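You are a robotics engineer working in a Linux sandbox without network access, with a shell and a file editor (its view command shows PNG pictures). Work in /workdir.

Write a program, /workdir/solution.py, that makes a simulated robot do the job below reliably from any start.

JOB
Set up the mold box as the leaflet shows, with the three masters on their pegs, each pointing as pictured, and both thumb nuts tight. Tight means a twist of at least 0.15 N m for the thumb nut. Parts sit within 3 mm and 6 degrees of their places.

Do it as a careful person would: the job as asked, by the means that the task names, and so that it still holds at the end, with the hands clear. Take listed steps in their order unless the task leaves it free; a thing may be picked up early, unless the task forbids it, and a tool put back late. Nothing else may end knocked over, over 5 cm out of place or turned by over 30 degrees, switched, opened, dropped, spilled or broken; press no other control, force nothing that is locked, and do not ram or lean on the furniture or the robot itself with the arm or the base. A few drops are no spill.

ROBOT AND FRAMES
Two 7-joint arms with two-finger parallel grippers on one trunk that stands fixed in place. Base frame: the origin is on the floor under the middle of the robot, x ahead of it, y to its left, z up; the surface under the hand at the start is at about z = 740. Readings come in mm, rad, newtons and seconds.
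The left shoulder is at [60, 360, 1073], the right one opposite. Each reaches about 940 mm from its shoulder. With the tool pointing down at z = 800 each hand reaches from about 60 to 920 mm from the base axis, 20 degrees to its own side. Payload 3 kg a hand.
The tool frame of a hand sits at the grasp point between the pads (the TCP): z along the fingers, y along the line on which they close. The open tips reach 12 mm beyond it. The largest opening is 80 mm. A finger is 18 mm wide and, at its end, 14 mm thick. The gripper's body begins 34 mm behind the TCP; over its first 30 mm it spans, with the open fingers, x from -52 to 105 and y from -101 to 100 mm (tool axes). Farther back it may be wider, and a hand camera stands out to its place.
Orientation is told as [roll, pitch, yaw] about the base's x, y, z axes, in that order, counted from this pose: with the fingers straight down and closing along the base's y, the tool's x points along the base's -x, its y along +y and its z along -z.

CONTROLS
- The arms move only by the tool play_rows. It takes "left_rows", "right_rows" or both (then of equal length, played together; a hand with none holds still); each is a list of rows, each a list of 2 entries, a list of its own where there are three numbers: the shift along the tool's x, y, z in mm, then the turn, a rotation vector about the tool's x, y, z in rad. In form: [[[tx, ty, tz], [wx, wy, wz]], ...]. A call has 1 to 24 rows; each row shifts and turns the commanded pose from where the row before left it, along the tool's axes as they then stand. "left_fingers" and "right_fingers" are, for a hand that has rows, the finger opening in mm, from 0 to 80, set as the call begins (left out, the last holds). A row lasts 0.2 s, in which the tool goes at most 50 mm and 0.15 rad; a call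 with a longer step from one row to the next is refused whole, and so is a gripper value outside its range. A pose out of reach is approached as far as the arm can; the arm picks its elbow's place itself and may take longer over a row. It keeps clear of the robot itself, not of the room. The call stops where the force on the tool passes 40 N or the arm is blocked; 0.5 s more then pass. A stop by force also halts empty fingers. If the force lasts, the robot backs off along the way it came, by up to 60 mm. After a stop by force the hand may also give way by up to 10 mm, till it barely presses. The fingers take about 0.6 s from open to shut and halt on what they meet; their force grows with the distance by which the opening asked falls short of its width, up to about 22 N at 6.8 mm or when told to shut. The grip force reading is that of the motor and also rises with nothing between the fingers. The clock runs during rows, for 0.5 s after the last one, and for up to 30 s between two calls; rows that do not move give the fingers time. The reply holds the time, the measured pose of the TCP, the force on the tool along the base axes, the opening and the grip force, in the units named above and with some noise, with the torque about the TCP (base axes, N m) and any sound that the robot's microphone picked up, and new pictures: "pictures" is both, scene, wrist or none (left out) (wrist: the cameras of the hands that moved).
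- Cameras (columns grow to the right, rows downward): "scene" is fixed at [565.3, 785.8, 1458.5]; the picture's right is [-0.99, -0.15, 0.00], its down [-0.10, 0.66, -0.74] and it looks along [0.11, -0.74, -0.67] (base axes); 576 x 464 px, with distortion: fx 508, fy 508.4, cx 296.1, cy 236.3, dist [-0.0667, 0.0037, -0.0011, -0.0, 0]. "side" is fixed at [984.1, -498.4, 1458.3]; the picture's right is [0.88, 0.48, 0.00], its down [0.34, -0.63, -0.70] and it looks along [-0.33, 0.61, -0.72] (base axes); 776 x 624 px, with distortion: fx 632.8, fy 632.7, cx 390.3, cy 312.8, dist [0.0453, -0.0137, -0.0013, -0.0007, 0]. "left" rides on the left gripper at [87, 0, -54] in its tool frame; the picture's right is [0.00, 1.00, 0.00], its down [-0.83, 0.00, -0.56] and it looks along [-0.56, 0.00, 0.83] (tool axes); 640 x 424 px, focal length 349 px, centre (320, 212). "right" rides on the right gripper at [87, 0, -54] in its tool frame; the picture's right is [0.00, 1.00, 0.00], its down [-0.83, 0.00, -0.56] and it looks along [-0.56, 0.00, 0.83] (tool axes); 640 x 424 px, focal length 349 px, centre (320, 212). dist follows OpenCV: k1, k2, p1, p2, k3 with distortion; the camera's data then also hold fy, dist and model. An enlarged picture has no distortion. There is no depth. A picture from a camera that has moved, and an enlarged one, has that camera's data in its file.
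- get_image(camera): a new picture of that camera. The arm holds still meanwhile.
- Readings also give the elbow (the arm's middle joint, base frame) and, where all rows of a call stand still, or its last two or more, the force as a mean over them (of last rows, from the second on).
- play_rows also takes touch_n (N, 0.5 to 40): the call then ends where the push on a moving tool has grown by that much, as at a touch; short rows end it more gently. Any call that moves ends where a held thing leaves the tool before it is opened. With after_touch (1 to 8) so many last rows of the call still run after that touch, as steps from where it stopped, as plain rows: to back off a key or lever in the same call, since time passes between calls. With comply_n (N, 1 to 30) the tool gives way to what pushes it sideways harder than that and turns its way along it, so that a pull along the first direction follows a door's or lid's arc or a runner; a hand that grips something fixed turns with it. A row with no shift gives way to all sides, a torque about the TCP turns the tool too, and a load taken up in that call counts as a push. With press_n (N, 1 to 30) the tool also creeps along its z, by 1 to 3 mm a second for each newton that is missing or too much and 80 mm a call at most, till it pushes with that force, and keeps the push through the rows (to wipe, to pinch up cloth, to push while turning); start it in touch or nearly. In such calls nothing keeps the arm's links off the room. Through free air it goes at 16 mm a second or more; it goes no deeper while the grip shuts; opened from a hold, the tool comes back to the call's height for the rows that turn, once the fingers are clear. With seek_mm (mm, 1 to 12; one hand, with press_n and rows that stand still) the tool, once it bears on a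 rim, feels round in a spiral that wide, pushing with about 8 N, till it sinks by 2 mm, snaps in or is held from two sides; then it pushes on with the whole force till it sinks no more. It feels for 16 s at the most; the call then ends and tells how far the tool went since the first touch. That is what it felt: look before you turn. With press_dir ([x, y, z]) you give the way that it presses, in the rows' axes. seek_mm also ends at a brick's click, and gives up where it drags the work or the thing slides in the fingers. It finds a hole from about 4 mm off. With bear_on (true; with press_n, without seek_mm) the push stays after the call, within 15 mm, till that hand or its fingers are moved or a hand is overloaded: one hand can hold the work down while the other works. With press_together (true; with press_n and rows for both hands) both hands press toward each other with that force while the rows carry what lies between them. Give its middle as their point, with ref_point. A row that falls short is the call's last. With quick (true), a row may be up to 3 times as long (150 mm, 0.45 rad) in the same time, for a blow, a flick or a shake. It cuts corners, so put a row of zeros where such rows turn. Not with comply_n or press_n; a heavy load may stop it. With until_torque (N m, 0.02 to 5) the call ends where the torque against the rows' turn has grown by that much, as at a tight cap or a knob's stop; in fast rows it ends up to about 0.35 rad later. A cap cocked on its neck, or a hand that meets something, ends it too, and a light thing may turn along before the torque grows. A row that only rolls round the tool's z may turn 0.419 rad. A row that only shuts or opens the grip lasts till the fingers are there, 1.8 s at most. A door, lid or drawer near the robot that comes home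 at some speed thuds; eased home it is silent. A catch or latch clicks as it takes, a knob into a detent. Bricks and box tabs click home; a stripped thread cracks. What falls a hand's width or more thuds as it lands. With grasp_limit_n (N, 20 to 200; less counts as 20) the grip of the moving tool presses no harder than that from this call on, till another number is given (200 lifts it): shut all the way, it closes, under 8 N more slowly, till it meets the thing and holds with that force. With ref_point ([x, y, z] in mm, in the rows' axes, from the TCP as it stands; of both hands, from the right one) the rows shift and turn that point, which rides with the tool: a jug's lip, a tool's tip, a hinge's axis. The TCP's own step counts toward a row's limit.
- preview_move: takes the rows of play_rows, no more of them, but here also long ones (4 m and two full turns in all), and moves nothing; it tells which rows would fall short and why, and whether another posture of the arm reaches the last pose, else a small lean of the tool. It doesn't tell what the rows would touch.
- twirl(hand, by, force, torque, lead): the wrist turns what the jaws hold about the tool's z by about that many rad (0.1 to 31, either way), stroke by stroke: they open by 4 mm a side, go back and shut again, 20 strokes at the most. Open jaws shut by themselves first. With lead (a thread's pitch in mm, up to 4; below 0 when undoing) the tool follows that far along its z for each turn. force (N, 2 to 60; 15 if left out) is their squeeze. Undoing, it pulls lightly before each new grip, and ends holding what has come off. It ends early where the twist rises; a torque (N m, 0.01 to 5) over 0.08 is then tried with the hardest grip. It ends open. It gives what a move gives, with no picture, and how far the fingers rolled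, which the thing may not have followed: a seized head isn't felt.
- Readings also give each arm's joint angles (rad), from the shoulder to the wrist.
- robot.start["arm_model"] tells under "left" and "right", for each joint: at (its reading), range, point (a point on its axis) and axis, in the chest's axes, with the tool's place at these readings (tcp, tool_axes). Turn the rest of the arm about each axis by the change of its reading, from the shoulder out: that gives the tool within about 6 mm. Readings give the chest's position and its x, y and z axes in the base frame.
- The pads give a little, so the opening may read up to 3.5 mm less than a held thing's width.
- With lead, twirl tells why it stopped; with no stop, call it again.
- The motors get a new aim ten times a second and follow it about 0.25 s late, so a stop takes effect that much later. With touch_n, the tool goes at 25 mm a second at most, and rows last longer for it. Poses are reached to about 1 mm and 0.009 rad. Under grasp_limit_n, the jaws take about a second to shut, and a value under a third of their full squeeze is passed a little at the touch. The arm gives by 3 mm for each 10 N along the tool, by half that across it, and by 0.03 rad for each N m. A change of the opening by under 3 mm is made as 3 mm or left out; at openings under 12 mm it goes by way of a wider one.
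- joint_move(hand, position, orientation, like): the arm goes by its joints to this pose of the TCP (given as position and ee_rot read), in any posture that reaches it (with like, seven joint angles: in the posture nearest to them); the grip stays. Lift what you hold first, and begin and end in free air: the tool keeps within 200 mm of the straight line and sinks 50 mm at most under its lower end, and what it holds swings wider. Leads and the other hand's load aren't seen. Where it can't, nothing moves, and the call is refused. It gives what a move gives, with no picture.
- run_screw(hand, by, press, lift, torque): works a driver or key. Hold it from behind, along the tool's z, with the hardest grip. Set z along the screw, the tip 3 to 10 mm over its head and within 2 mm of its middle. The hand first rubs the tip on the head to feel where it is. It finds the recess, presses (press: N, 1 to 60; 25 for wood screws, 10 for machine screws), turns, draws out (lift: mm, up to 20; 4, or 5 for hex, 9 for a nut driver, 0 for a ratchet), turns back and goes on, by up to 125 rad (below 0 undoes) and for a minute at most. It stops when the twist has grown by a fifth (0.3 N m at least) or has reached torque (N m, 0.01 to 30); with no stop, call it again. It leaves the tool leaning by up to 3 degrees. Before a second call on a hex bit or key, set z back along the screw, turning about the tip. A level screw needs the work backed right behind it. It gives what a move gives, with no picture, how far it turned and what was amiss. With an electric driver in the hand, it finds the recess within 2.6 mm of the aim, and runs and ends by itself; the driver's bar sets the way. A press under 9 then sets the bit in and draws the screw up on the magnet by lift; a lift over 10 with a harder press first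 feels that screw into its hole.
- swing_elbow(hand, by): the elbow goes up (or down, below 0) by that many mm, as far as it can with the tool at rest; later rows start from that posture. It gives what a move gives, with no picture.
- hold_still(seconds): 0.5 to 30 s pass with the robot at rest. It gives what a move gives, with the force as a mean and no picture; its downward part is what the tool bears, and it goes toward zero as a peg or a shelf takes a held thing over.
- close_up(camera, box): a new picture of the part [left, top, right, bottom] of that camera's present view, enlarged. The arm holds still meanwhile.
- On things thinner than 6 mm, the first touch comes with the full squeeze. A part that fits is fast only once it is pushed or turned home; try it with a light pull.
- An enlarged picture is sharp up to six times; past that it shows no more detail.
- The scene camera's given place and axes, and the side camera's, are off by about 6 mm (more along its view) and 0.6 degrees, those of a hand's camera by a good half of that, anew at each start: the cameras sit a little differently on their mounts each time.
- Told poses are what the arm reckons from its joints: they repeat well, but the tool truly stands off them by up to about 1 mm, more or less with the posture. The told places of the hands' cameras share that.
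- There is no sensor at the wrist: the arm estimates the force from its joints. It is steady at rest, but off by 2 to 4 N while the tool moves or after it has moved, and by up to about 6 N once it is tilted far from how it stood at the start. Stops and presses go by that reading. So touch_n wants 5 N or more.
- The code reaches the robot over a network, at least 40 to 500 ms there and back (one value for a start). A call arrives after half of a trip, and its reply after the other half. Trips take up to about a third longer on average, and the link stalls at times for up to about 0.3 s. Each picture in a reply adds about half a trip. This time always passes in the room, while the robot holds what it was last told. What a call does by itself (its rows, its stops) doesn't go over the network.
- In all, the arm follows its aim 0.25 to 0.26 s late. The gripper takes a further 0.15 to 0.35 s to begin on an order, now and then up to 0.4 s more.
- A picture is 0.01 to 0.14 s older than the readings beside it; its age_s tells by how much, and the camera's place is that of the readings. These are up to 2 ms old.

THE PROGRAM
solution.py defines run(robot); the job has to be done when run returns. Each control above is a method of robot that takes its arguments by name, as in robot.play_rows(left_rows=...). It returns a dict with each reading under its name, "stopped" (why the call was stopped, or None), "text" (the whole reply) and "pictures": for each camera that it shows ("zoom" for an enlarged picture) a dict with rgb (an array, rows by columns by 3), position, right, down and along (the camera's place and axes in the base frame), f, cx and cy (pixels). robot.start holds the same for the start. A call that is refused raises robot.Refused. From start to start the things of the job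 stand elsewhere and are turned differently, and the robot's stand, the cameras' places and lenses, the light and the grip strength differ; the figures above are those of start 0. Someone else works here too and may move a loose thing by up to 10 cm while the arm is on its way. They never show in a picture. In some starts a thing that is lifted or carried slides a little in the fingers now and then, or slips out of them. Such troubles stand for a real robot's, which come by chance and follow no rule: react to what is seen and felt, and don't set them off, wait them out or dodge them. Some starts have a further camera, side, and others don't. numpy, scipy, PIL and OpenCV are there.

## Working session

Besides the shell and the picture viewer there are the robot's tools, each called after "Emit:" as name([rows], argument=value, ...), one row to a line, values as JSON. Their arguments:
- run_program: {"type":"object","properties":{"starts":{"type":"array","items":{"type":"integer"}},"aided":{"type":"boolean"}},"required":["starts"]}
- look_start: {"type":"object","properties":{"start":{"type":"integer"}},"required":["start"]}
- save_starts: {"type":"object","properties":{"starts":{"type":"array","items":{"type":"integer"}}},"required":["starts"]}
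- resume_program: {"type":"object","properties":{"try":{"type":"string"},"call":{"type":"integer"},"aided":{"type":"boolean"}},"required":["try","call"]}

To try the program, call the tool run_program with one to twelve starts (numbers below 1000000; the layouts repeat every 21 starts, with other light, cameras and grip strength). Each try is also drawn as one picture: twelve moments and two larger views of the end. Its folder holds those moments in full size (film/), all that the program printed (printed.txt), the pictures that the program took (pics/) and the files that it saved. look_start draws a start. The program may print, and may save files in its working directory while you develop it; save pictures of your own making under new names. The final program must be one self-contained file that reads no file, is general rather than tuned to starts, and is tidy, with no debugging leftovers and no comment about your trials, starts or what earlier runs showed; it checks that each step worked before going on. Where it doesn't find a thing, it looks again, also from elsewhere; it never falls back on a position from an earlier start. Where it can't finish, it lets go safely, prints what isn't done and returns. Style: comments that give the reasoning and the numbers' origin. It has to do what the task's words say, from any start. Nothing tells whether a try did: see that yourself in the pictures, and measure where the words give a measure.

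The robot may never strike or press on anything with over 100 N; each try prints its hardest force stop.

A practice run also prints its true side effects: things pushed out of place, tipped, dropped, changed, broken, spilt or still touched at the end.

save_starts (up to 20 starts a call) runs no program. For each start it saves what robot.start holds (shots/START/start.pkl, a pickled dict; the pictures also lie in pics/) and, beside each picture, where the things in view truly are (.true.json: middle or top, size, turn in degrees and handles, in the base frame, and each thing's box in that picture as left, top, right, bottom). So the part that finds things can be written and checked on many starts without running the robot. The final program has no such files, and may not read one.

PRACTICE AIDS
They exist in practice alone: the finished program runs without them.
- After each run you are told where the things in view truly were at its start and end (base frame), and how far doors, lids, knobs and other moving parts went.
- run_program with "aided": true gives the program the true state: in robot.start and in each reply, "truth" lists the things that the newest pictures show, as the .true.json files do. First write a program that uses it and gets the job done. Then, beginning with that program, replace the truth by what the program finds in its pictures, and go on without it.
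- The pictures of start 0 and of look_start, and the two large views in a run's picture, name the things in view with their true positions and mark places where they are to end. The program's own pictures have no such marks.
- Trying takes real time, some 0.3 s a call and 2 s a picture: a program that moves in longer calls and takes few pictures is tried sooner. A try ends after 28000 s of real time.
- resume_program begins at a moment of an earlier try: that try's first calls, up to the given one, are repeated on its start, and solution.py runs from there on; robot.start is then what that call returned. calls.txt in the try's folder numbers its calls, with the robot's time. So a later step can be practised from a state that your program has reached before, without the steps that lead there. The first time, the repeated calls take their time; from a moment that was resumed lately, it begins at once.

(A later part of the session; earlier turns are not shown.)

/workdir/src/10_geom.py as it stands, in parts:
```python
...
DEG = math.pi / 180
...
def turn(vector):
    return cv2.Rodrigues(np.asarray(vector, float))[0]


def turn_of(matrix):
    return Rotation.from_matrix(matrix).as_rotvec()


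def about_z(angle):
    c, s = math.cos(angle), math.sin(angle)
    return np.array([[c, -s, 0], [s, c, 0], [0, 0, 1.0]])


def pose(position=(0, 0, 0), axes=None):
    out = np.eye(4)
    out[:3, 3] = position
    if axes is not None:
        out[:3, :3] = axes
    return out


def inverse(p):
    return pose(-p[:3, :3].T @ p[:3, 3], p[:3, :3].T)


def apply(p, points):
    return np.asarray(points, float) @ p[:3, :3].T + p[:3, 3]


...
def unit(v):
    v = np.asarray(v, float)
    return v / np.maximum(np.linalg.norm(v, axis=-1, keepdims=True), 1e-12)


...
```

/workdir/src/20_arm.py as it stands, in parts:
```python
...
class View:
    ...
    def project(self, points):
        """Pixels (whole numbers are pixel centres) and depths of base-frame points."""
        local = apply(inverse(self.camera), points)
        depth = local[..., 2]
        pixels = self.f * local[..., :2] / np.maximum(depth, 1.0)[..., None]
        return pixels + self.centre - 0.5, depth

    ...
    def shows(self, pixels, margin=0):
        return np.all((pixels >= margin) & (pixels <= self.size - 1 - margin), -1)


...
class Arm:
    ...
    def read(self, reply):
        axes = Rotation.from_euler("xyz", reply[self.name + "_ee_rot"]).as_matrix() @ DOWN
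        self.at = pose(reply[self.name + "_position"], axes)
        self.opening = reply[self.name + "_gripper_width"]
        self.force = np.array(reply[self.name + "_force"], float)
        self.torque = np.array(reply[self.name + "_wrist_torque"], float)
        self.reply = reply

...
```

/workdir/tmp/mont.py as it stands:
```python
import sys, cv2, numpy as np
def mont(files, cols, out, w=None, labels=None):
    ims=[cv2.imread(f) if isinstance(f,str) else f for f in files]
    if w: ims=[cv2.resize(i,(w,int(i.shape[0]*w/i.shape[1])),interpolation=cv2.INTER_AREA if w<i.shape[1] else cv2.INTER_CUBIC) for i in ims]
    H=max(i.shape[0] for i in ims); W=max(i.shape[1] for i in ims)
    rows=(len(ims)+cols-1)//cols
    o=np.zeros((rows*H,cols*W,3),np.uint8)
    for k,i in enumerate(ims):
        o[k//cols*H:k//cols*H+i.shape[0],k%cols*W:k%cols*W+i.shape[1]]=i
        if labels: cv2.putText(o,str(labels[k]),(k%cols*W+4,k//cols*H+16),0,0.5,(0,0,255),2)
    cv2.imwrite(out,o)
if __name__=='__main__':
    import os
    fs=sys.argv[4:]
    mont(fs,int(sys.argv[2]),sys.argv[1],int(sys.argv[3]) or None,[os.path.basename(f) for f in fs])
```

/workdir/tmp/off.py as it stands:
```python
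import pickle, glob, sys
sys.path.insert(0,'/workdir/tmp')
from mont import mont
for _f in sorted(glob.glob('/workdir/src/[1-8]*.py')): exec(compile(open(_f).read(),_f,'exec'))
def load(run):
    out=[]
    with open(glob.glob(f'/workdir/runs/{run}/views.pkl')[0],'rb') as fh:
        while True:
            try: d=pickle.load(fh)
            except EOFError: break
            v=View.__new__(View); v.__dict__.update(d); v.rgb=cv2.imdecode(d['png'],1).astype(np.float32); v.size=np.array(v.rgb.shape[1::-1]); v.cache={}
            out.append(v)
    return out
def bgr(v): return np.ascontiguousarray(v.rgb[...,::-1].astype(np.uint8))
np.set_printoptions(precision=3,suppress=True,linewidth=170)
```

View /workdir/tmp/m1.png

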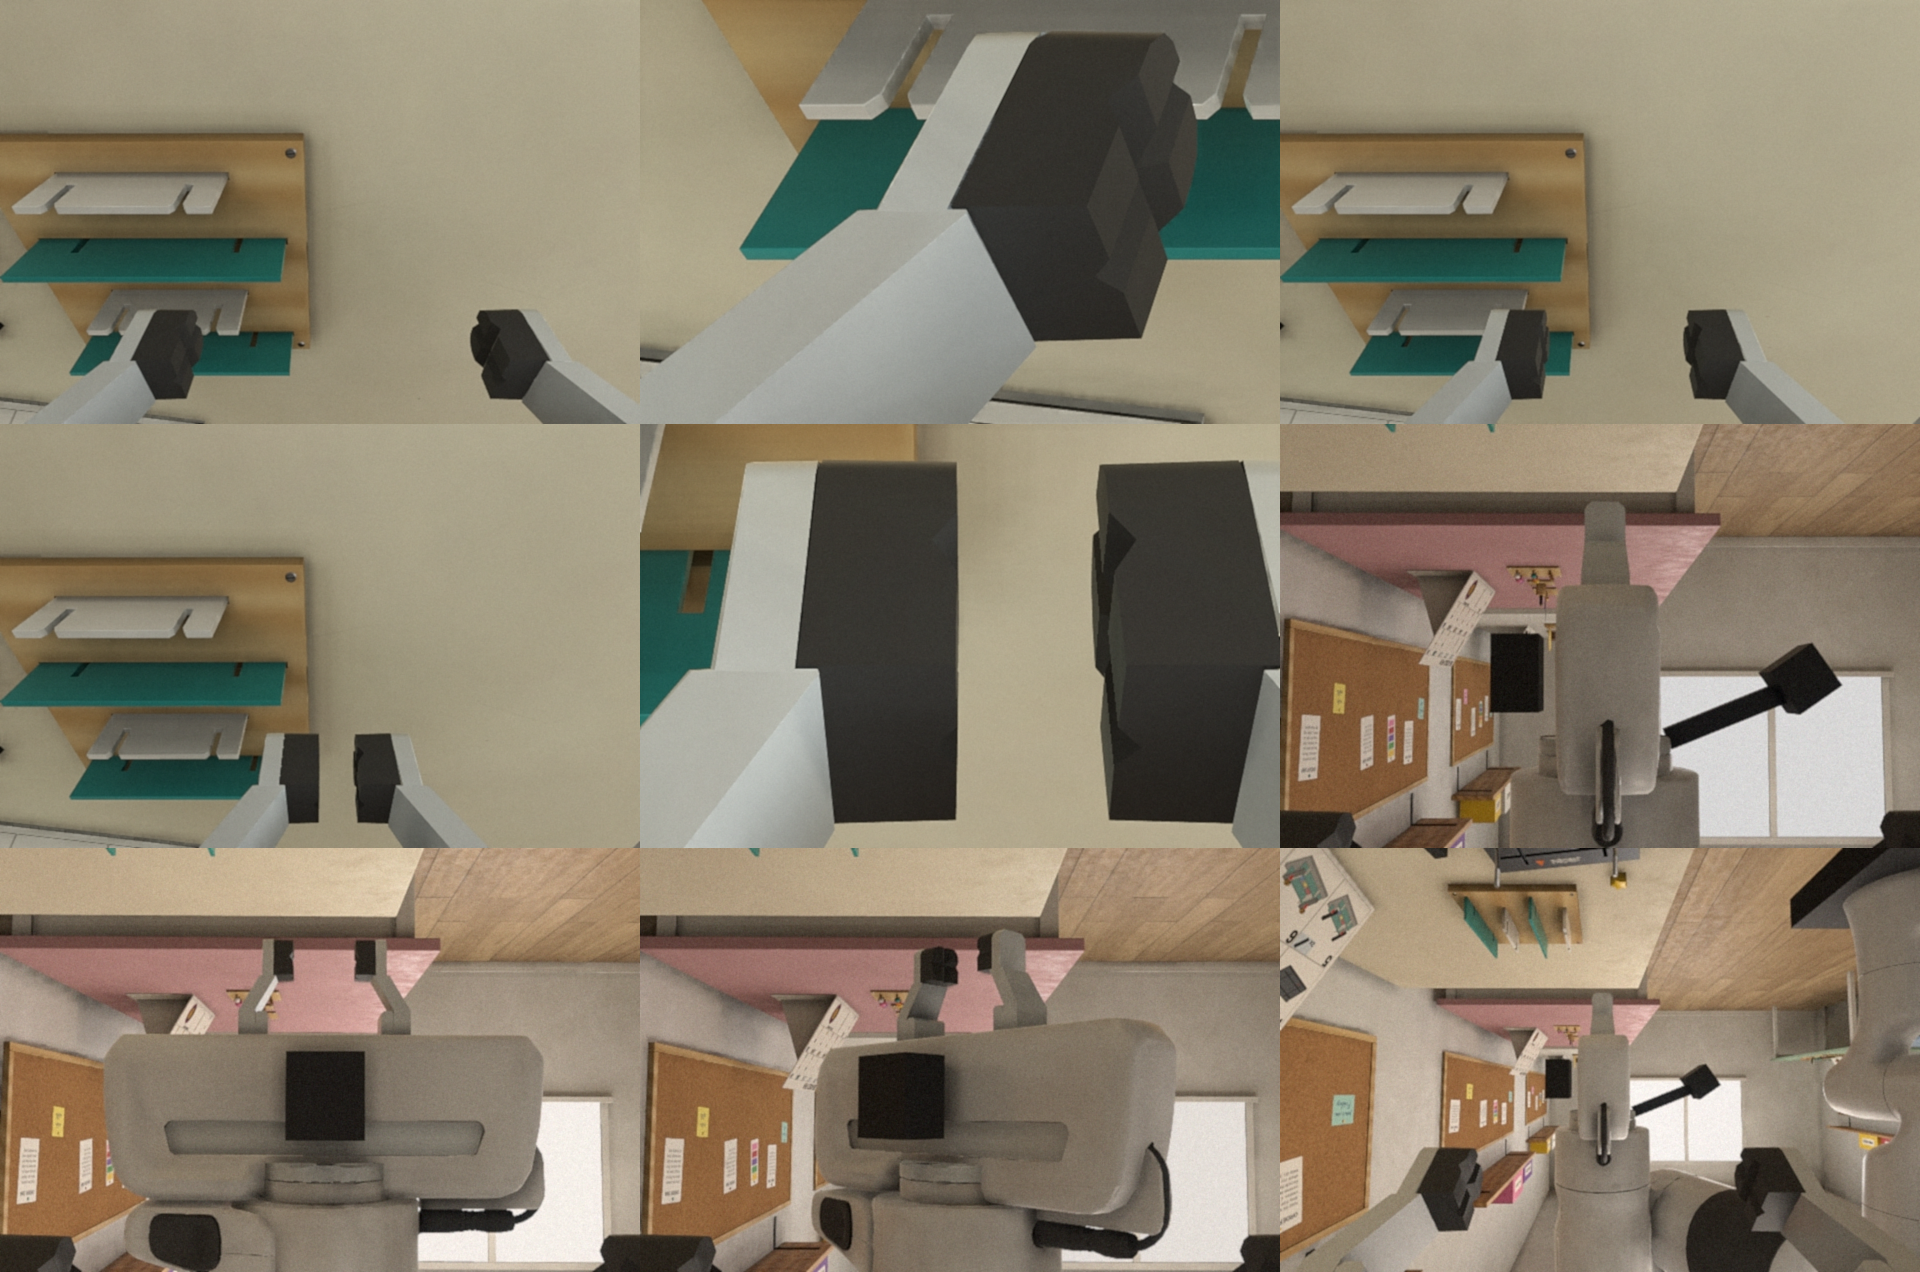

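View /workdir/tmp/m2.png

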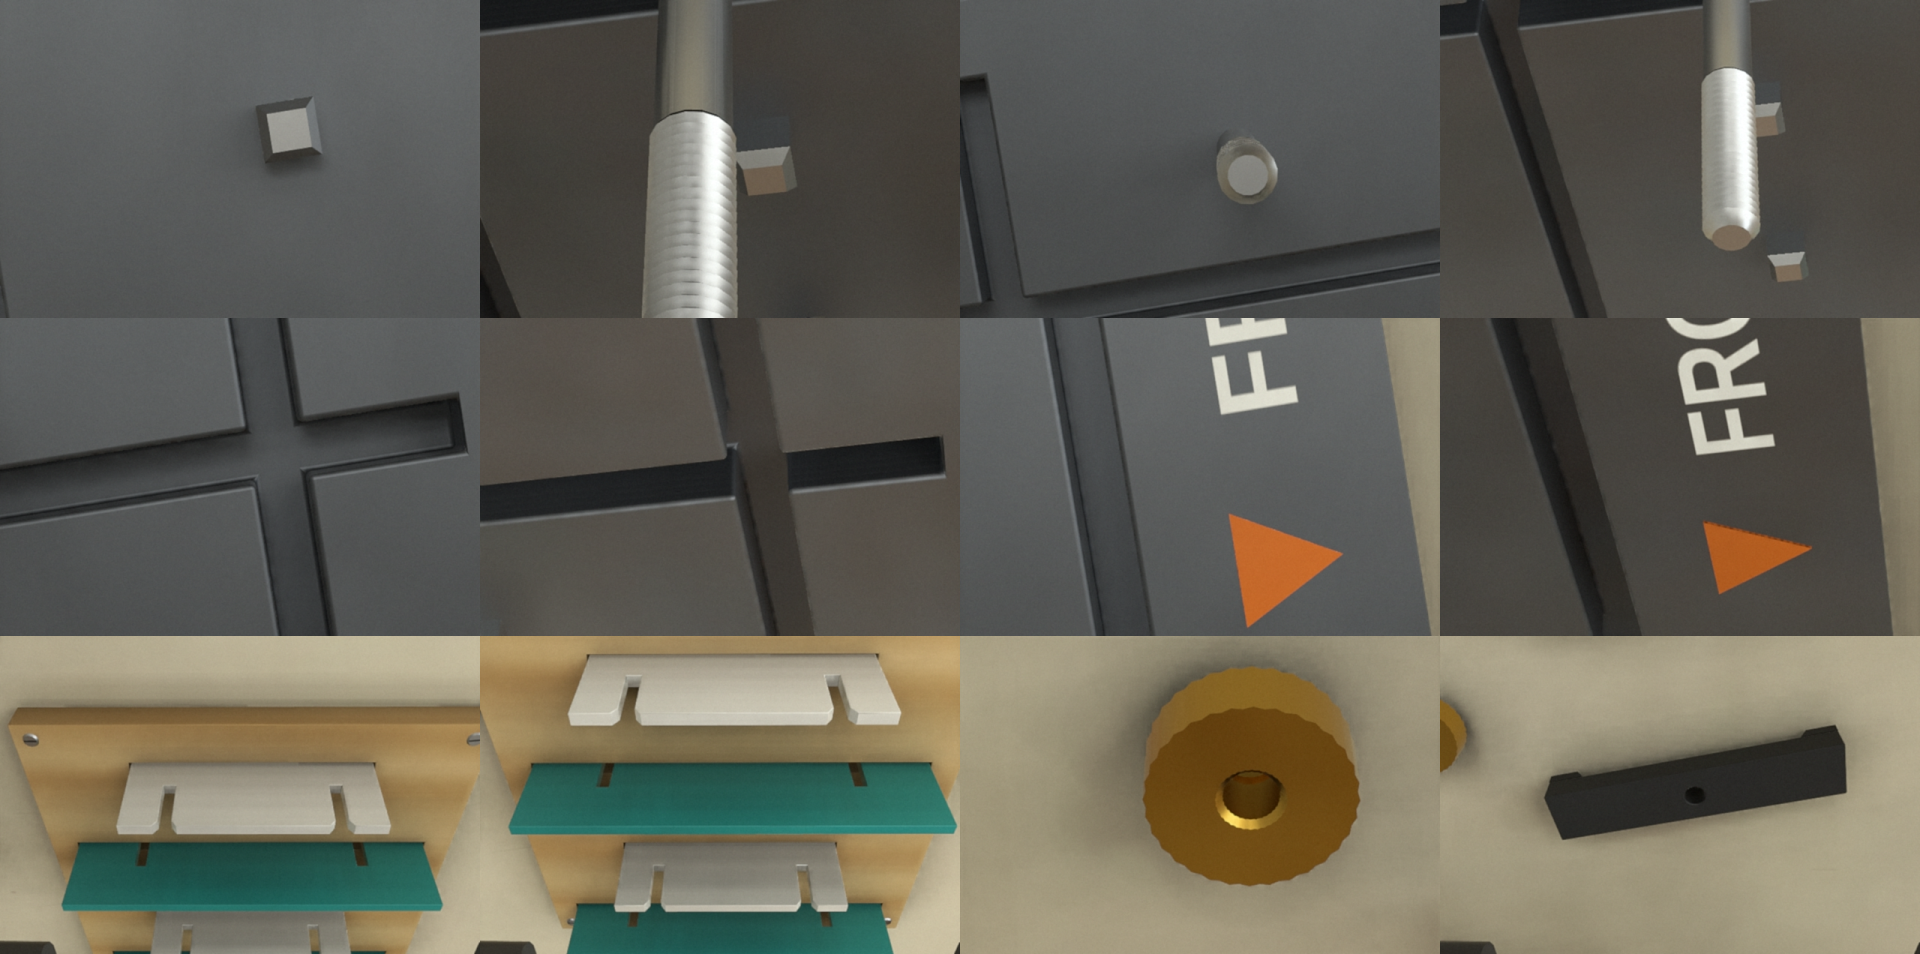

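```bash
cd /workdir; cat > src/30_shape.py <<'E'
# ---------------------------------------------------------------------------
# Shapes: unions of prisms, with points along their edges to match to pictures
# ---------------------------------------------------------------------------


def rectangle(x0, x1, y0, y1):
    return np.array([[x0, y0], [x1, y0], [x1, y1], [x0, y1]], float)


def arc(radius, centre=(0, 0), start=0, end=360, count=32):
    angles = np.linspace(start, end, count, endpoint=end - start < 360) * DEG
    return radius * np.c_[np.cos(angles), np.sin(angles)] + centre


def along_outline(outline, gap):
    """Points about `gap` apart along a closed outline, and its direction there."""
    sides = np.roll(outline, -1, 0) - outline
    ends = np.cumsum(np.linalg.norm(sides, axis=1))
    count = max(4, round(ends[-1] / gap))
    run = (np.arange(count) + 0.5) * ends[-1] / count
    k = np.searchsorted(ends, run)
    ways = unit(sides)[k]
    return outline[k] + sides[k] - ways * (ends[k] - run)[:, None], ways


def at_height(points, z):
    return np.c_[points, np.full(len(points), float(z))]


class Prism:
    """A counter-clockwise outline drawn out from z0 to z1 in a frame of its own."""

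    def __init__(self, outline, z0, z1, frame=None):
        self.outline, self.z0, self.z1 = np.asarray(outline, float), z0, z1
        self.frame = np.eye(4) if frame is None else frame
        self.corners = apply(self.frame, np.r_[at_height(self.outline, z0),
                                               at_height(self.outline, z1)])

    def blocks(self, points, eye):
        """Which points are inside the prism or hidden by it from the eye."""
        back = inverse(self.frame)
        a, b = apply(back, points), apply(back, eye)
        rise = b[2] - a[:, 2]
        rise[np.abs(rise) < 1e-6] = 1e-6
        t = np.clip([(self.z0 - a[:, 2]) / rise, (self.z1 - a[:, 2]) / rise], 0, 1)
        p, q = (a[:, :2] + k[:, None] * (b[:2] - a[:, :2]) for k in (t.min(0), t.max(0)))
        near = ((t[0] != t[1]) & np.all(np.maximum(p, q) > self.outline.min(0), 1)
                & np.all(np.minimum(p, q) < self.outline.max(0), 1))
        # Count the sides that the ray crosses, within the prism's height and beyond it.
        way = (q - p)[near][:, None] + (1e-7, 2e-7)
        to_side = self.outline - p[near][:, None]
        sides = np.roll(self.outline, -1, 0) - self.outline
        slant = way[..., 0] * sides[:, 1] - way[..., 1] * sides[:, 0] + 1e-18
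        on_ray = (to_side[..., 0] * sides[:, 1] - to_side[..., 1] * sides[:, 0]) / slant
        on_side = (to_side[..., 0] * way[..., 1] - to_side[..., 1] * way[..., 0]) / slant
        crossed = (on_side >= 0) & (on_side < 1) & (on_ray > 0)
        near[near] = np.any(crossed & (on_ray < 1), 1) | (crossed.sum(1) % 2 == 1)
        return near

    def edges(self, gap):
        """Rows of: point, direction, the two faces' normals, and 1 if the edge is sharp."""
        points, ways = along_outline(self.outline, gap)
        ways = at_height(ways, 0)
        outward, one = np.cross(ways, (0, 0, 1)), np.ones(len(points))
        rows = [np.c_[at_height(points, z), ways, outward, np.outer(one, (0, 0, up)), one]
                for z, up in ((self.z0, -1), (self.z1, 1))]
        after = at_height(unit(np.roll(self.outline, -1, 0) - self.outline), 0)
        before = np.roll(after, 1, 0)
        convex = np.cross(before, after)[:, 2] > 0
        count = max(1, round((self.z1 - self.z0) / gap))
        for z in self.z0 + (np.arange(count) + 0.5) * (self.z1 - self.z0) / count:
            rows.append(np.c_[at_height(self.outline, z), np.tile((0, 0, 1), (len(after), 1)),
                              np.cross(before, (0, 0, 1)), np.cross(after, (0, 0, 1)),
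                              np.sum(before * after, 1) < 0.8][convex])
        rows = np.concatenate(rows)
        rows[:, :3] = apply(self.frame, rows[:, :3])
        for k in (3, 6, 9):
            rows[:, k:k + 3] = rows[:, k:k + 3] @ self.frame[:3, :3].T
        return rows


def marking(outline, z, gap, up=1):
    """Edge rows for an outline on a face: a groove's rim, a hole, print."""
    points, ways = along_outline(np.asarray(outline, float), gap)
    normal = np.tile((0, 0, up), (len(points), 1))
    return np.c_[at_height(points, z), at_height(ways, 0), normal, normal, np.ones(len(points))]


class Shape:
    def __init__(self, prisms, gap, colour=None, markings=(), edged=None):
        self.prisms, self.colour = prisms, colour
        self.edges = np.concatenate([p.edges(gap) for p in prisms[:edged]] + list(markings))
        self.corners = np.concatenate([p.corners for p in prisms])

    def hides(self, place, points, eye):
        back = inverse(place)
        points, eye = apply(back, points), apply(back, eye)
        return np.any([p.blocks(points, eye) for p in self.prisms], 0)

    def seen_edges(self, place, view, others=()):
        """Visible edge points: where, along, across (outward on the silhouette), kind.

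        The kind is 1 on the silhouette, 0 on a crease, -1 on a marking.
        """
        eye, axes = view.camera[:3, 3], place[:3, :3]
        points = apply(place, self.edges[:, :3])
        ways, first, second = (self.edges[:, k:k + 3] @ axes.T for k in (3, 6, 9))
        sight = unit(eye - points)
        a, b = np.sum(first * sight, 1), np.sum(second * sight, 1)
        rim = (a > 0) != (b > 0)
        across = np.cross(sight, ways)
        pixels, depth = view.project(points)
        # An edge seen end on, or a crease at a face seen edge on, can't be placed.
        keep = ((rim | ((np.minimum(a, b) > 0.1) & (self.edges[:, 12] > 0)))
                & (np.linalg.norm(across, axis=1) > 0.25) & view.shows(pixels, 3) & (depth > 20))
        flat = np.sum(first * second, 1) > 0.9999
        kind = np.where(rim, 1, np.where(flat, -1, 0))[keep]
        points, ways, outward = points[keep], ways[keep], unit(first + second)[keep]
        across = unit(across[keep])
        across *= np.where(np.sum(across * outward, 1) < 0, -1, 1)[:, None]
        hidden = self.hides(place, points + 0.05 * outward, eye)
        for shape, where in others:
            hidden |= shape.hides(where, points + 0.3 * outward, eye)
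        return points[~hidden], ways[~hidden], across[~hidden], kind[~hidden]


E
cat > src/50_fit.py <<'E'
# ---------------------------------------------------------------------------
# Fitting a shape's pose to the edges in pictures
# ---------------------------------------------------------------------------


def sample(image, pixels):
    pixels = pixels.astype(np.float32)
    return cv2.remap(image, pixels[..., 0], pixels[..., 1], cv2.INTER_LINEAR,
                     borderMode=cv2.BORDER_REPLICATE)


def find_edges(shape, place, view, others, reach):
    """Searches across each visible edge, `reach` mm to either side.

    Returns the points, their across directions and kinds, the offsets (mm) and
    strengths (0 to 1) of the three best candidates, and the size of a pixel there.
    """
    points, ways, across, kind = shape.seen_edges(place, view, others)
    if len(points) < 3:
        return None
    grain = view.project(points)[1] / view.f
    step = np.maximum(0.6 * grain, reach / 14)
    count = int(np.clip(np.max(reach / step), 4, 14)) + 3
    offsets = step[:, None] * np.arange(-count, count + 1)
    line = points[:, None] + offsets[..., None] * across[:, None]
    # Three lines side by side average the grain away.
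    lines = [view.project(line + k * (step[:, None] * ways)[:, None])[0] for k in (-1.5, 0, 1.5)]
    colours = np.mean([sample(view.rgb, pixels) for pixels in lines], 0)
    contrast = np.linalg.norm(colours[:, 2:] - colours[:, :-2], axis=2)
    strength = contrast ** 2 / (contrast ** 2 + (5 + 0.06 * colours[:, 1:-1].mean(2)) ** 2)
    peak = (contrast[:, 2:-2] >= contrast[:, 1:-3]) & (contrast[:, 2:-2] > contrast[:, 3:-1])
    strength = strength[:, 2:-2] * peak * view.shows(lines[1][:, 3:-3], 1)
    if shape.colour:
        # The silhouette has the part's colour inside only, a crease on both sides.
        own = sample(likeness(view, shape.colour), lines[1])
        inner, outer = own[:, :-6], own[:, 6:]
        gate = np.select([kind[:, None] > 0, kind[:, None] == 0],
                         [np.clip(1.5 * (inner - outer), 0, 1) + 0.1 * inner * outer,
                          np.minimum(inner, outer)], np.maximum(inner, outer))
        strength *= np.minimum(gate, 1)
    # Beside a strong edge, the ripples of the lens's sharpening count for little.
    strength *= np.sqrt(contrast[:, 2:-2] / (1e-3 + cv2.dilate(contrast, np.ones((1, 9)))[:, 2:-2]))
    best = np.argsort(-strength, 1)[:, :3]
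    before, top, after = (np.take_along_axis(contrast, best + k, 1) for k in (1, 2, 3))
    between = np.clip(0.5 * (after - before) / np.maximum(2 * top - before - after, 1e-3), -.5, .5)
    found = np.take_along_axis(offsets, best + 3, 1) + between * step[:, None]
    return points, across, kind, found, np.take_along_axis(strength, best, 1), grain


def nudged(place, change):
    """The pose after a small shift and turn (six numbers) in its own frame."""
    return place @ pose(change[:3], turn(change[3:]))


def difference(place, reference):
    change = inverse(reference) @ place
    return np.r_[change[:3, 3], turn_of(change[:3, :3])]


def stiffness(mm, degrees):
    """A prior's weights, from the spreads expected along and about a pose's axes."""
    return np.diag(np.r_[np.ones(3) * mm, np.ones(3) * degrees * DEG] ** -2.0)


class Fit:
    """A pose with its support: the share of the expected edges that were found."""

    def __init__(self, place, support=0.0, count=0, weights=None):
        self.place, self.support, self.count, self.weights = place, support, count, weights


def fit(shape, place, views, prior, reaches=(4, 1.5, 0.8), others=(), anchor=None):
    """Refines the pose, held to `anchor` (else to where it starts) by the prior."""
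    anchor = place if anchor is None else anchor
    result = Fit(place)
    for reach in reaches:
        found = [find_edges(shape, place, v, list(others) + fingers_in(v), reach) for v in views]
        found = [f for f in found if f is not None]
        if not found:
            return Fit(place)
        points, across, kind, offsets, strength, grain = map(np.concatenate, zip(*found))
        across = across @ place[:3, :3]
        slopes = np.c_[across, np.cross(apply(inverse(place), points), across)]
        # An edge is good to half a pixel and the model to 0.1 mm; neighbours err
        # alike, so that many points count as no more than about 60.
        noise = np.hypot(0.5 * grain, 0.1)
        trust = np.where(kind == 0, 0.5, 1) * min(1, 60 / len(points))
        off_anchor, change = difference(place, anchor), np.zeros(6)
        for width in np.geomspace(0.7 * reach, 0.2 * reach, 8):
            spread = np.maximum(width, 1.5 * noise)[:, None]
            miss = offsets - (slopes @ change)[:, None]
            share = strength * np.exp(-0.5 * (miss / spread) ** 2)
            share /= share.sum(1, keepdims=True) + 0.15
            weight = trust / np.maximum(noise, 0.25 * width) ** 2
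            weights = slopes.T @ (slopes * (weight * share.sum(1))[:, None])
            pull = slopes.T @ (weight * np.sum(share * offsets, 1))
            change = np.linalg.solve(weights + prior, pull - prior @ off_anchor)
        place = nudged(place, change)
        miss = np.abs(offsets - (slopes @ change)[:, None])
        hit = np.max(np.minimum(2 * strength, 1) * (miss < 0.25 + 2 * noise[:, None]), 1)
        counted = kind > 0 if shape.colour and np.any(kind > 0) else kind < 2
        result = Fit(place, hit[counted].mean(), int(counted.sum()), weights)
    return result


E
cat > src/40_parts.py <<'E'
def fingers_in(view):
    return []
E
cat >> tmp/off.py <<'E'
def truth_pose(t,z=None):
    c=np.array(t['centre'],float)
    if z is not None: c[2]=z
    return pose(c,about_z(t['yaw']*DEG))
def draw(v,items,scale=1,others=()):
    im=cv2.resize(bgr(v),None,fx=scale,fy=scale,interpolation=cv2.INTER_CUBIC)
    for shape,place in items:
        p,_,_,k=shape.seen_edges(place,v,list(others)+fingers_in(v))
        for q,kk in zip(v.project(p)[0],k):
            cv2.circle(im,tuple(np.round(((q+0.5)*scale-0.5)*16).astype(int).tolist()),12,{1:(0,255,0),0:(255,255,0),-1:(255,0,255)}[kk],-1,cv2.LINE_AA,4)
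    return im
def rectify(v,place,x0,x1,y0,y1,s,z=0):
    X,Y=np.meshgrid(x0+(np.arange(int((x1-x0)*s))+.5)/s,y1-(np.arange(int((y1-y0)*s))+.5)/s)
    px=v.project(apply(place,np.stack([X,Y,0*X+z],-1)))[0].astype(np.float32)
    return cv2.remap(bgr(v),px[...,0],px[...,1],cv2.INTER_CUBIC)
E
python3 - <<'E'
exec(open('/workdir/tmp/off.py').read())
V=load('005_start19')
B=[v for v in V if v.tag=='base']
sh=Shape([Prism(rectangle(-102,102,-68,68),-12,0)],3)
ims=[]
for v in B:
    f=fit(sh,truth_pose(v.truth,752),[v],stiffness(10,1),(12,6,3,1.5,1))
    print(f.place[:3,3],np.degrees(turn_of(f.place[:3,:3])),f.support)
    ims.append(draw(v,[(sh,f.place)]))
v=V[14]
f=fit(sh,truth_pose(v.truth,752),[v,V[13]],stiffness(10,1),(12,6,3,1.5,1))
cv2.imwrite('/workdir/tmp/m1.png',rectify(v,f.place,-110,110,-75,75,5))
E
```

```text
[615.085 204.989 754.645] [  -0.326    0.21  -170.664] 0.9687094
[623.147 203.367 754.445] [   0.073    0.022 -170.609] 0.95916164
[622.093 194.556 754.7  ] [   0.459    0.005 -170.617] 0.99420387
[612.429 195.141 755.691] [  -0.566    2.566 -170.813] 0.8262993
[615.428 204.561 756.275] [  -0.516    0.315 -170.686] 0.98872626
[615.372 204.453 755.856] [  -0.433    0.148 -170.706] 0.96087426
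```

View /workdir/tmp/m1.png

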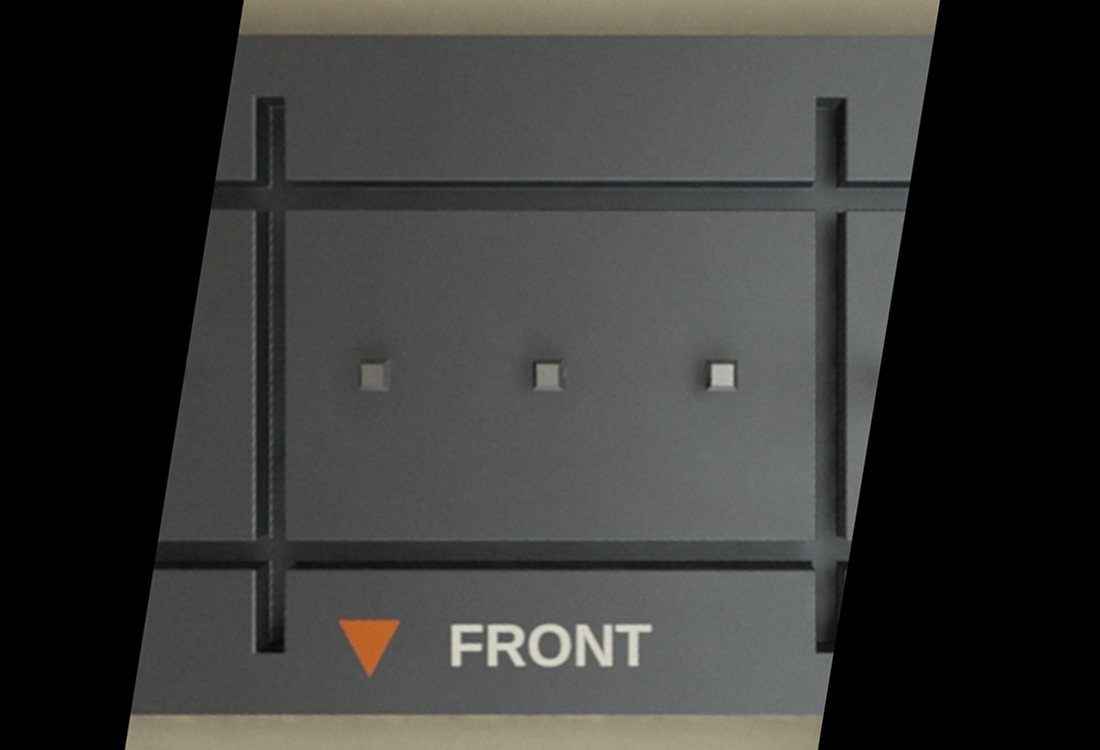

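```bash
cd /workdir; cat > tmp/g1.py <<'E'
exec(open('/workdir/tmp/off.py').read())
from scipy.optimize import least_squares
def base_shape(th=14,gu=56,gv=36,w=3.0,lu=90.5,lv=55.5):
    inner=rectangle(-gu+w,gu-w,-gv+w,gv-w)
    q=[(lu,gv-w),(lu,gv+w),(gu+w,gv+w),(gu+w,lv),(gu-w,lv),(gu-w,gv+w)]
    q=np.array([(gu+w,gv-w)]+q)
    out=np.r_[q,(q*(-1,1))[::-1],q*(-1,-1),(q*(1,-1))[::-1]]
    tri=[(-42,-49),(-36,-60.5),(-30,-49)]
    return Shape([Prism(rectangle(-102,102,-68,68),-th,0)],3,markings=[marking(inner,0,3),marking(out,0,3),marking(tri,0,1.5)])
if __name__=='__main__':
  for run in ('005_start19','005_start16'):
    V=load(run)
    B=[(V[i],V[i+1]) for i in range(len(V)) if V[i].tag=='base']
    for th in (12,13,14,15,16):
        sh=base_shape(th); F=[]
        for vs in B:
            f=fit(base_shape(th),truth_pose(vs[0].truth,754),vs,stiffness(10,.5),(12,6,3,1.5,1,0.7)); F.append(f)
        print(th,np.array([f.support for f in F]))
    sh=base_shape(14); F=[fit(sh,truth_pose(vs[0].truth,754),vs,stiffness(10,.5),(12,6,3,1.5,1,0.7)) for vs in B]
    def res(x):
        r=[]
        for vs,f in zip(B,F):
            seen=vs[0].camera@nudged(np.eye(4),x[:6])@inverse(vs[0].camera)@f.place
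            d=difference(seen,nudged(truth_pose(vs[0].truth,754),x[6:])); r.append(d*[1,1,1,200,200,200])
        return np.concatenate(r)
    s=least_squares(res,np.zeros(12)); print(s.x[:3],np.degrees(s.x[3:6]),s.x[6:9],np.degrees(s.x[9:])); print(s.fun.reshape(-1,6))
    print('mount',(inverse(B[0][0].tool)@B[0][0].camera@nudged(np.eye(4),s.x[:6]))[:3,3],(inverse(B[0][0].tool)@B[0][0].camera)[:3,3])
    pickle.dump(nudged(np.eye(4),s.x[:6]),open(f'/workdir/tmp/cal_{run}.pkl','wb'))
    # put every view in the base's frame and triangulate small features
    W=[]
    for vs,f in zip(B,F):
        for v in vs: v.camera=inverse(f.place)@v.camera; W.append(v)
    Z=W[1::2]
    for u in (-34,0,34):
        f=fit(Shape([Prism(rectangle(-2,2,-2,2),-.01,0)],.5),pose((u,0,7.5)),Z,stiffness(3,.01),(1.5,1,.5,.4)); print('peg',f.place[:3,3],f.support)
    for u in (-78,78):
        f=fit(Shape([Prism(arc(3),-20,-1.2)],1),pose((u,0,65)),W,stiffness(3,.01),(3,1.5,1,.5,.4)); print('stud',f.place[:3,3],f.support)
    acc=np.median([rectify(v,np.eye(4),-110,110,-75,75,10) for v in W[::2]],0).mean(2)
    def edges(p,x0,sg=1):
        g=np.abs(np.gradient(cv2.GaussianBlur(p[None].astype(np.float32),(0,0),1.5)[0])); return [round(float(sg*(x0+(i+.5)/10)),2) for i in range(1,len(g)-1) if g[i]>g[i-1] and g[i]>=g[i+1] and g[i]>0.7]
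    print('u',edges(acc[450:650].mean(0),-110)); print('v',edges(acc[:,1150:1400].mean(1),-75,-1))
    print('u groove',edges(acc[375:405].mean(0),-110)); print('v groove',edges(acc[:,1645:1675].mean(1),-75,-1))
    cv2.imwrite(f'/workdir/tmp/rect_{run}.png',acc)
E
python3 tmp/g1.py
```

```text
12 [0.989 0.987 0.992 0.93  0.997 0.965]
13 [0.99  0.987 0.992 0.93  0.997 0.965]
14 [0.99  0.988 0.992 0.933 0.997 0.965]
15 [0.99  0.988 0.992 0.936 0.997 0.965]
16 [0.99  0.968 0.992 0.939 0.997 0.965]
[-5.486  2.006  1.486] [-0.177  0.023 -0.25 ] [-0.13  -0.327  1.022] [ 0.025 -0.001  0.545]
[[-0.071 -0.283  0.046  0.062  0.129  0.   ]
 [-0.066  0.016 -0.142  0.067 -0.042  0.092]
 [ 0.047 -0.078 -0.226 -0.07   0.111  0.264]
 [ 0.076 -0.003  0.043 -0.136  0.001 -0.052]
 [-0.002  0.12   0.05   0.161 -0.145 -0.152]
 [ 0.016  0.226  0.229 -0.085 -0.053 -0.153]]
mount [ 84.1    -5.084 -53.   ] [ 86.6   0.4 -53.1]
peg [-34.11    0.108   6.25 ] 0.96175647
peg [-0.083  0.123  6.242] 0.95284784
peg [33.986  0.15   6.297] 0.95292634
stud [-75.114   0.102  62.825] 0.87836176
stud [75.022  0.124 63.007] 0.8760101
u [-101.95, -58.85, -53.25, 53.05, 57.15, 59.15, 101.75]
v [68.05, 40.15, 38.65, 37.05, 33.15, -33.25, -37.45, -38.85, -49.95, -51.45, -58.35, -67.85]
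u groove [-101.95, -101.45, -90.35, -54.95, 53.35, 58.45, 87.95, 89.25, 90.65, 98.25, 98.95, 101.45, 102.05]
v groove [68.15, 55.65, 53.15, 37.35, 32.35, 11.35, 1.05, -32.65, -37.25, -48.45, -55.35, -68.05]
12 [0.991 0.985 0.981 0.974 0.995 0.983]
13 [0.991 0.985 0.981 0.975 0.995 0.983]
14 [0.991 0.987 0.982 0.978 0.995 0.983]
15 [0.992 0.988 0.981 0.979 0.995 0.983]
16 [0.993 0.983 0.981 0.977 0.995 0.983]
[ 0.549 -2.4    0.021] [ 0.032  0.028 -0.231] [ 0.457 -0.13   1.682] [-0.103  0.016  0.047]
[[ 0.025 -0.083 -0.045 -0.046  0.101  0.023]
 [ 0.074 -0.087  0.051 -0.038  0.089 -0.01 ]
 [-0.002  0.145  0.202 -0.079 -0.129  0.081]
 [-0.039 -0.129 -0.038  0.201 -0.04  -0.002]
 [-0.131  0.185 -0.195 -0.006 -0.046 -0.052]
 [ 0.073 -0.031  0.026 -0.032  0.025 -0.04 ]]
mount [ 88.472   1.052 -51.832] [ 86.5   0.5 -53.2]
peg [-34.032  -0.09    6.275] 1.0
peg [ 0.005 -0.098  6.315] 0.9567111
peg [34.007 -0.086  6.317] 0.9672301
stud [-75.044  -0.093  63.077] 0.9393917
stud [75.082 -0.15  62.778] 0.926666
u [-102.15, -101.25, -60.05, -59.05, -57.85, -57.15, -56.55, -53.05, -52.25, 52.15, 53.15, 58.85, 59.85, 102.15]
v [67.85, 67.05, 39.85, 38.85, 37.45, 36.15, 33.25, 32.25, -33.15, -38.85, -39.85, -50.05, -51.45, -58.25, -68.05]
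u groove [-106.45, -104.45, -102.85, -102.05, -101.35, -90.75, -88.25, -86.65, -81.65, -58.15, -56.95, -55.95, -52.15, 90.55, 91.55, 101.85, 105.65, 106.75]
v groove [68.95, 67.85, 56.65, 55.55, 54.35, 36.15, 32.55, -37.65, -55.65, -56.55, -67.95][ WARN:0@7.630] global loadsave.cpp:1063 imwrite_ Unsupported depth image for selected encoder is fallbacked to CV_8U.
```

```bash
cd /workdir; cat >> tmp/off.py <<'E'
def loadcal(run):
    V=load(run); C=pickle.load(open(f'/workdir/tmp/cal_{run}.pkl','rb'))
    for v in V:
        if v.hand=='left': v.camera=v.camera@C
    return V
def grid(im,x0,x1,y0,y1,s,d=5):
    im=im.copy(); o=im.copy()
    for x in np.arange(np.ceil(x0/d)*d,x1,d):
        cv2.line(o,(int((x-x0)*s),0),(int((x-x0)*s),im.shape[0]),(0,0,255) if x==0 else (255,255,255),1)
    for y in np.arange(np.ceil(y0/d)*d,y1,d):
        cv2.line(o,(0,int((y1-y)*s)),(im.shape[1],int((y1-y)*s)),(0,0,255) if y==0 else (255,255,255),1)
    return cv2.addWeighted(im,.7,o,.3,0)
E
python3 - <<'E'
exec(open('/workdir/tmp/off.py').read())
V=loadcal('005_start19')
ims=[]
for i in (29,32,35,39):
    v=V[i]; t=v.truth
    ims.append(grid(rectify(v,truth_pose(t,t['foot_top_z'][1]),-20,20,-20,20,10),-20,20,-20,20,10))
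top=np.hstack(ims)
side=pose((0,0,0),turn((math.pi/2,0,0)))
rows=[top]
for i,y in ((26,2.5),(28,2.5)):
    v=V[i]; rows.append(grid(rectify(v,truth_pose(v.truth)@side,-100,100,-30,30,8,z=y),-100,100,-30,30,8))
v=V[42]; a=grid(rectify(v,truth_pose(v.truth)@side,-100,100,-12,12,8,z=10),-100,100,-12,12,8); rows.append(a)
a=grid(rectify(v,truth_pose(v.truth),-100,100,-14,14,8,z=7),-100,100,-14,14,8); rows.append(a)
cv2.imwrite('/workdir/tmp/m1.png',np.vstack(rows))
E
```

```text
(no output)
```

View /workdir/tmp/m1.png

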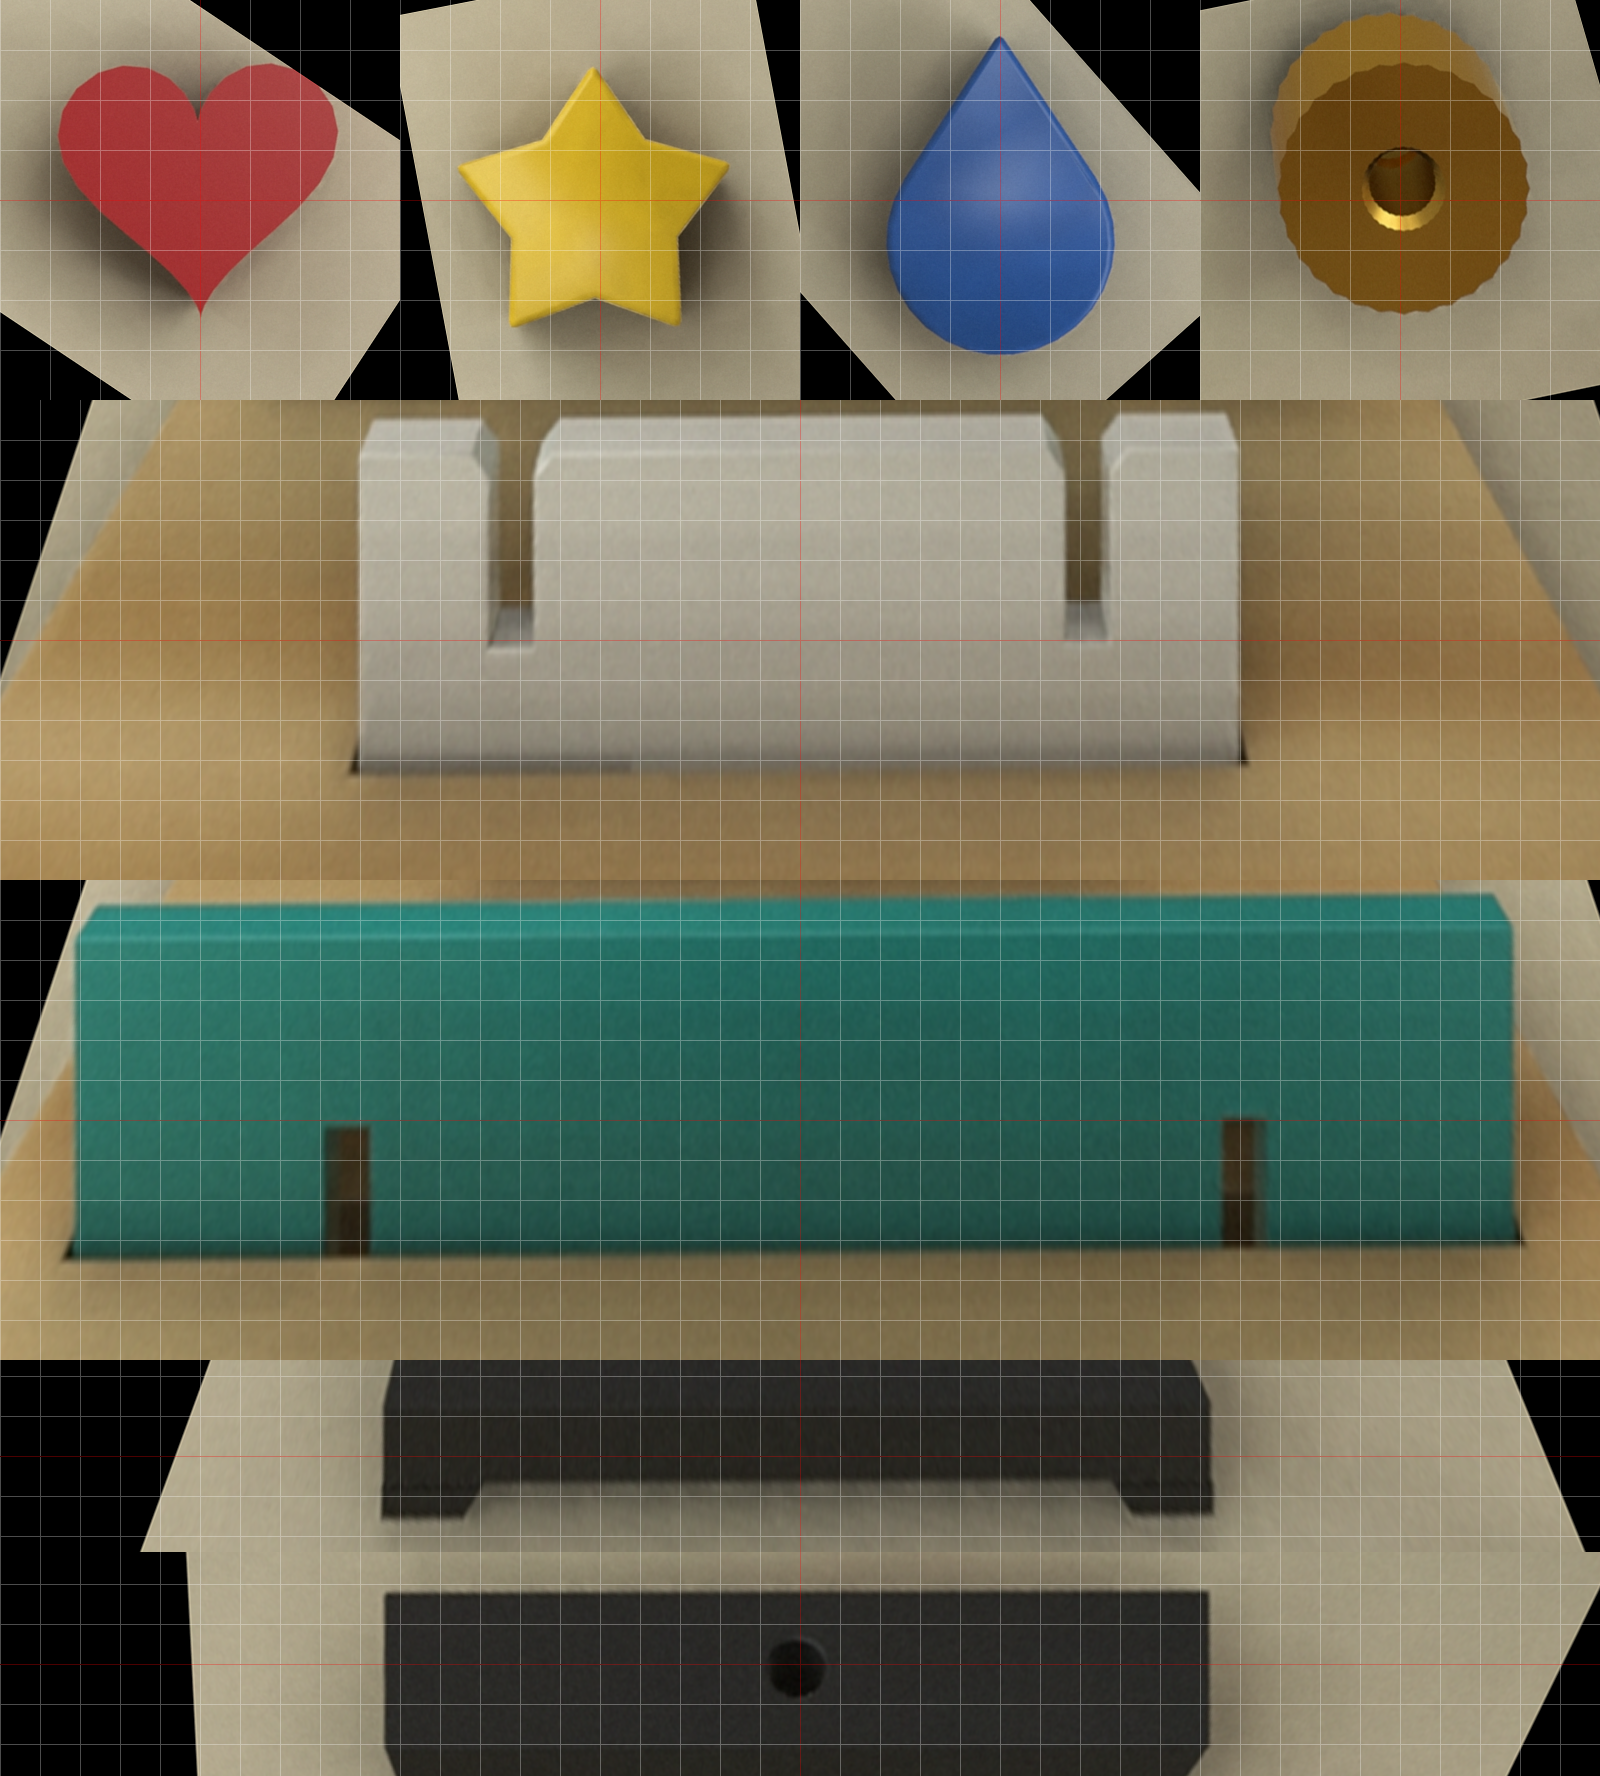

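```bash
cd /workdir; python3 - <<'E'
exec(open('/workdir/tmp/off.py').read())
V=loadcal('005_start19'); W=loadcal('005_start16')
xz=pose((0,0,0),np.array([[1,0,0],[0,0,-1],[0,1,0.]]).T*1.0)   # picture x = tool x, picture up = -tool z
yz=pose((0,0,0),np.array([[0,1,0],[0,0,-1],[-1,0,0.]]).T)
v=V[45]; a=grid(rectify(v,v.other@xz,-70,120,-20,140,4),-70,120,-20,140,4,10)
v=V[47]; b=grid(rectify(v,v.other@yz,-120,120,-20,140,4),-120,120,-20,140,4,10)
r1=np.hstack([a,b])
ims=[]
for v in (V[4],W[4]):
    ims.append(grid(rectify(v,v.tool@yz,-24,24,-16,16,17.9,z=-9),-24,24,-16,16,17.9,2))
r2=np.hstack(ims)
r2=cv2.copyMakeBorder(r2,0,0,0,r1.shape[1]-r2.shape[1],0)
print(V[4].opening,W[4].opening)
cv2.imwrite('/workdir/tmp/m1.png',np.vstack([r1,r2]))
E
```

```text
10.1 10.1
```

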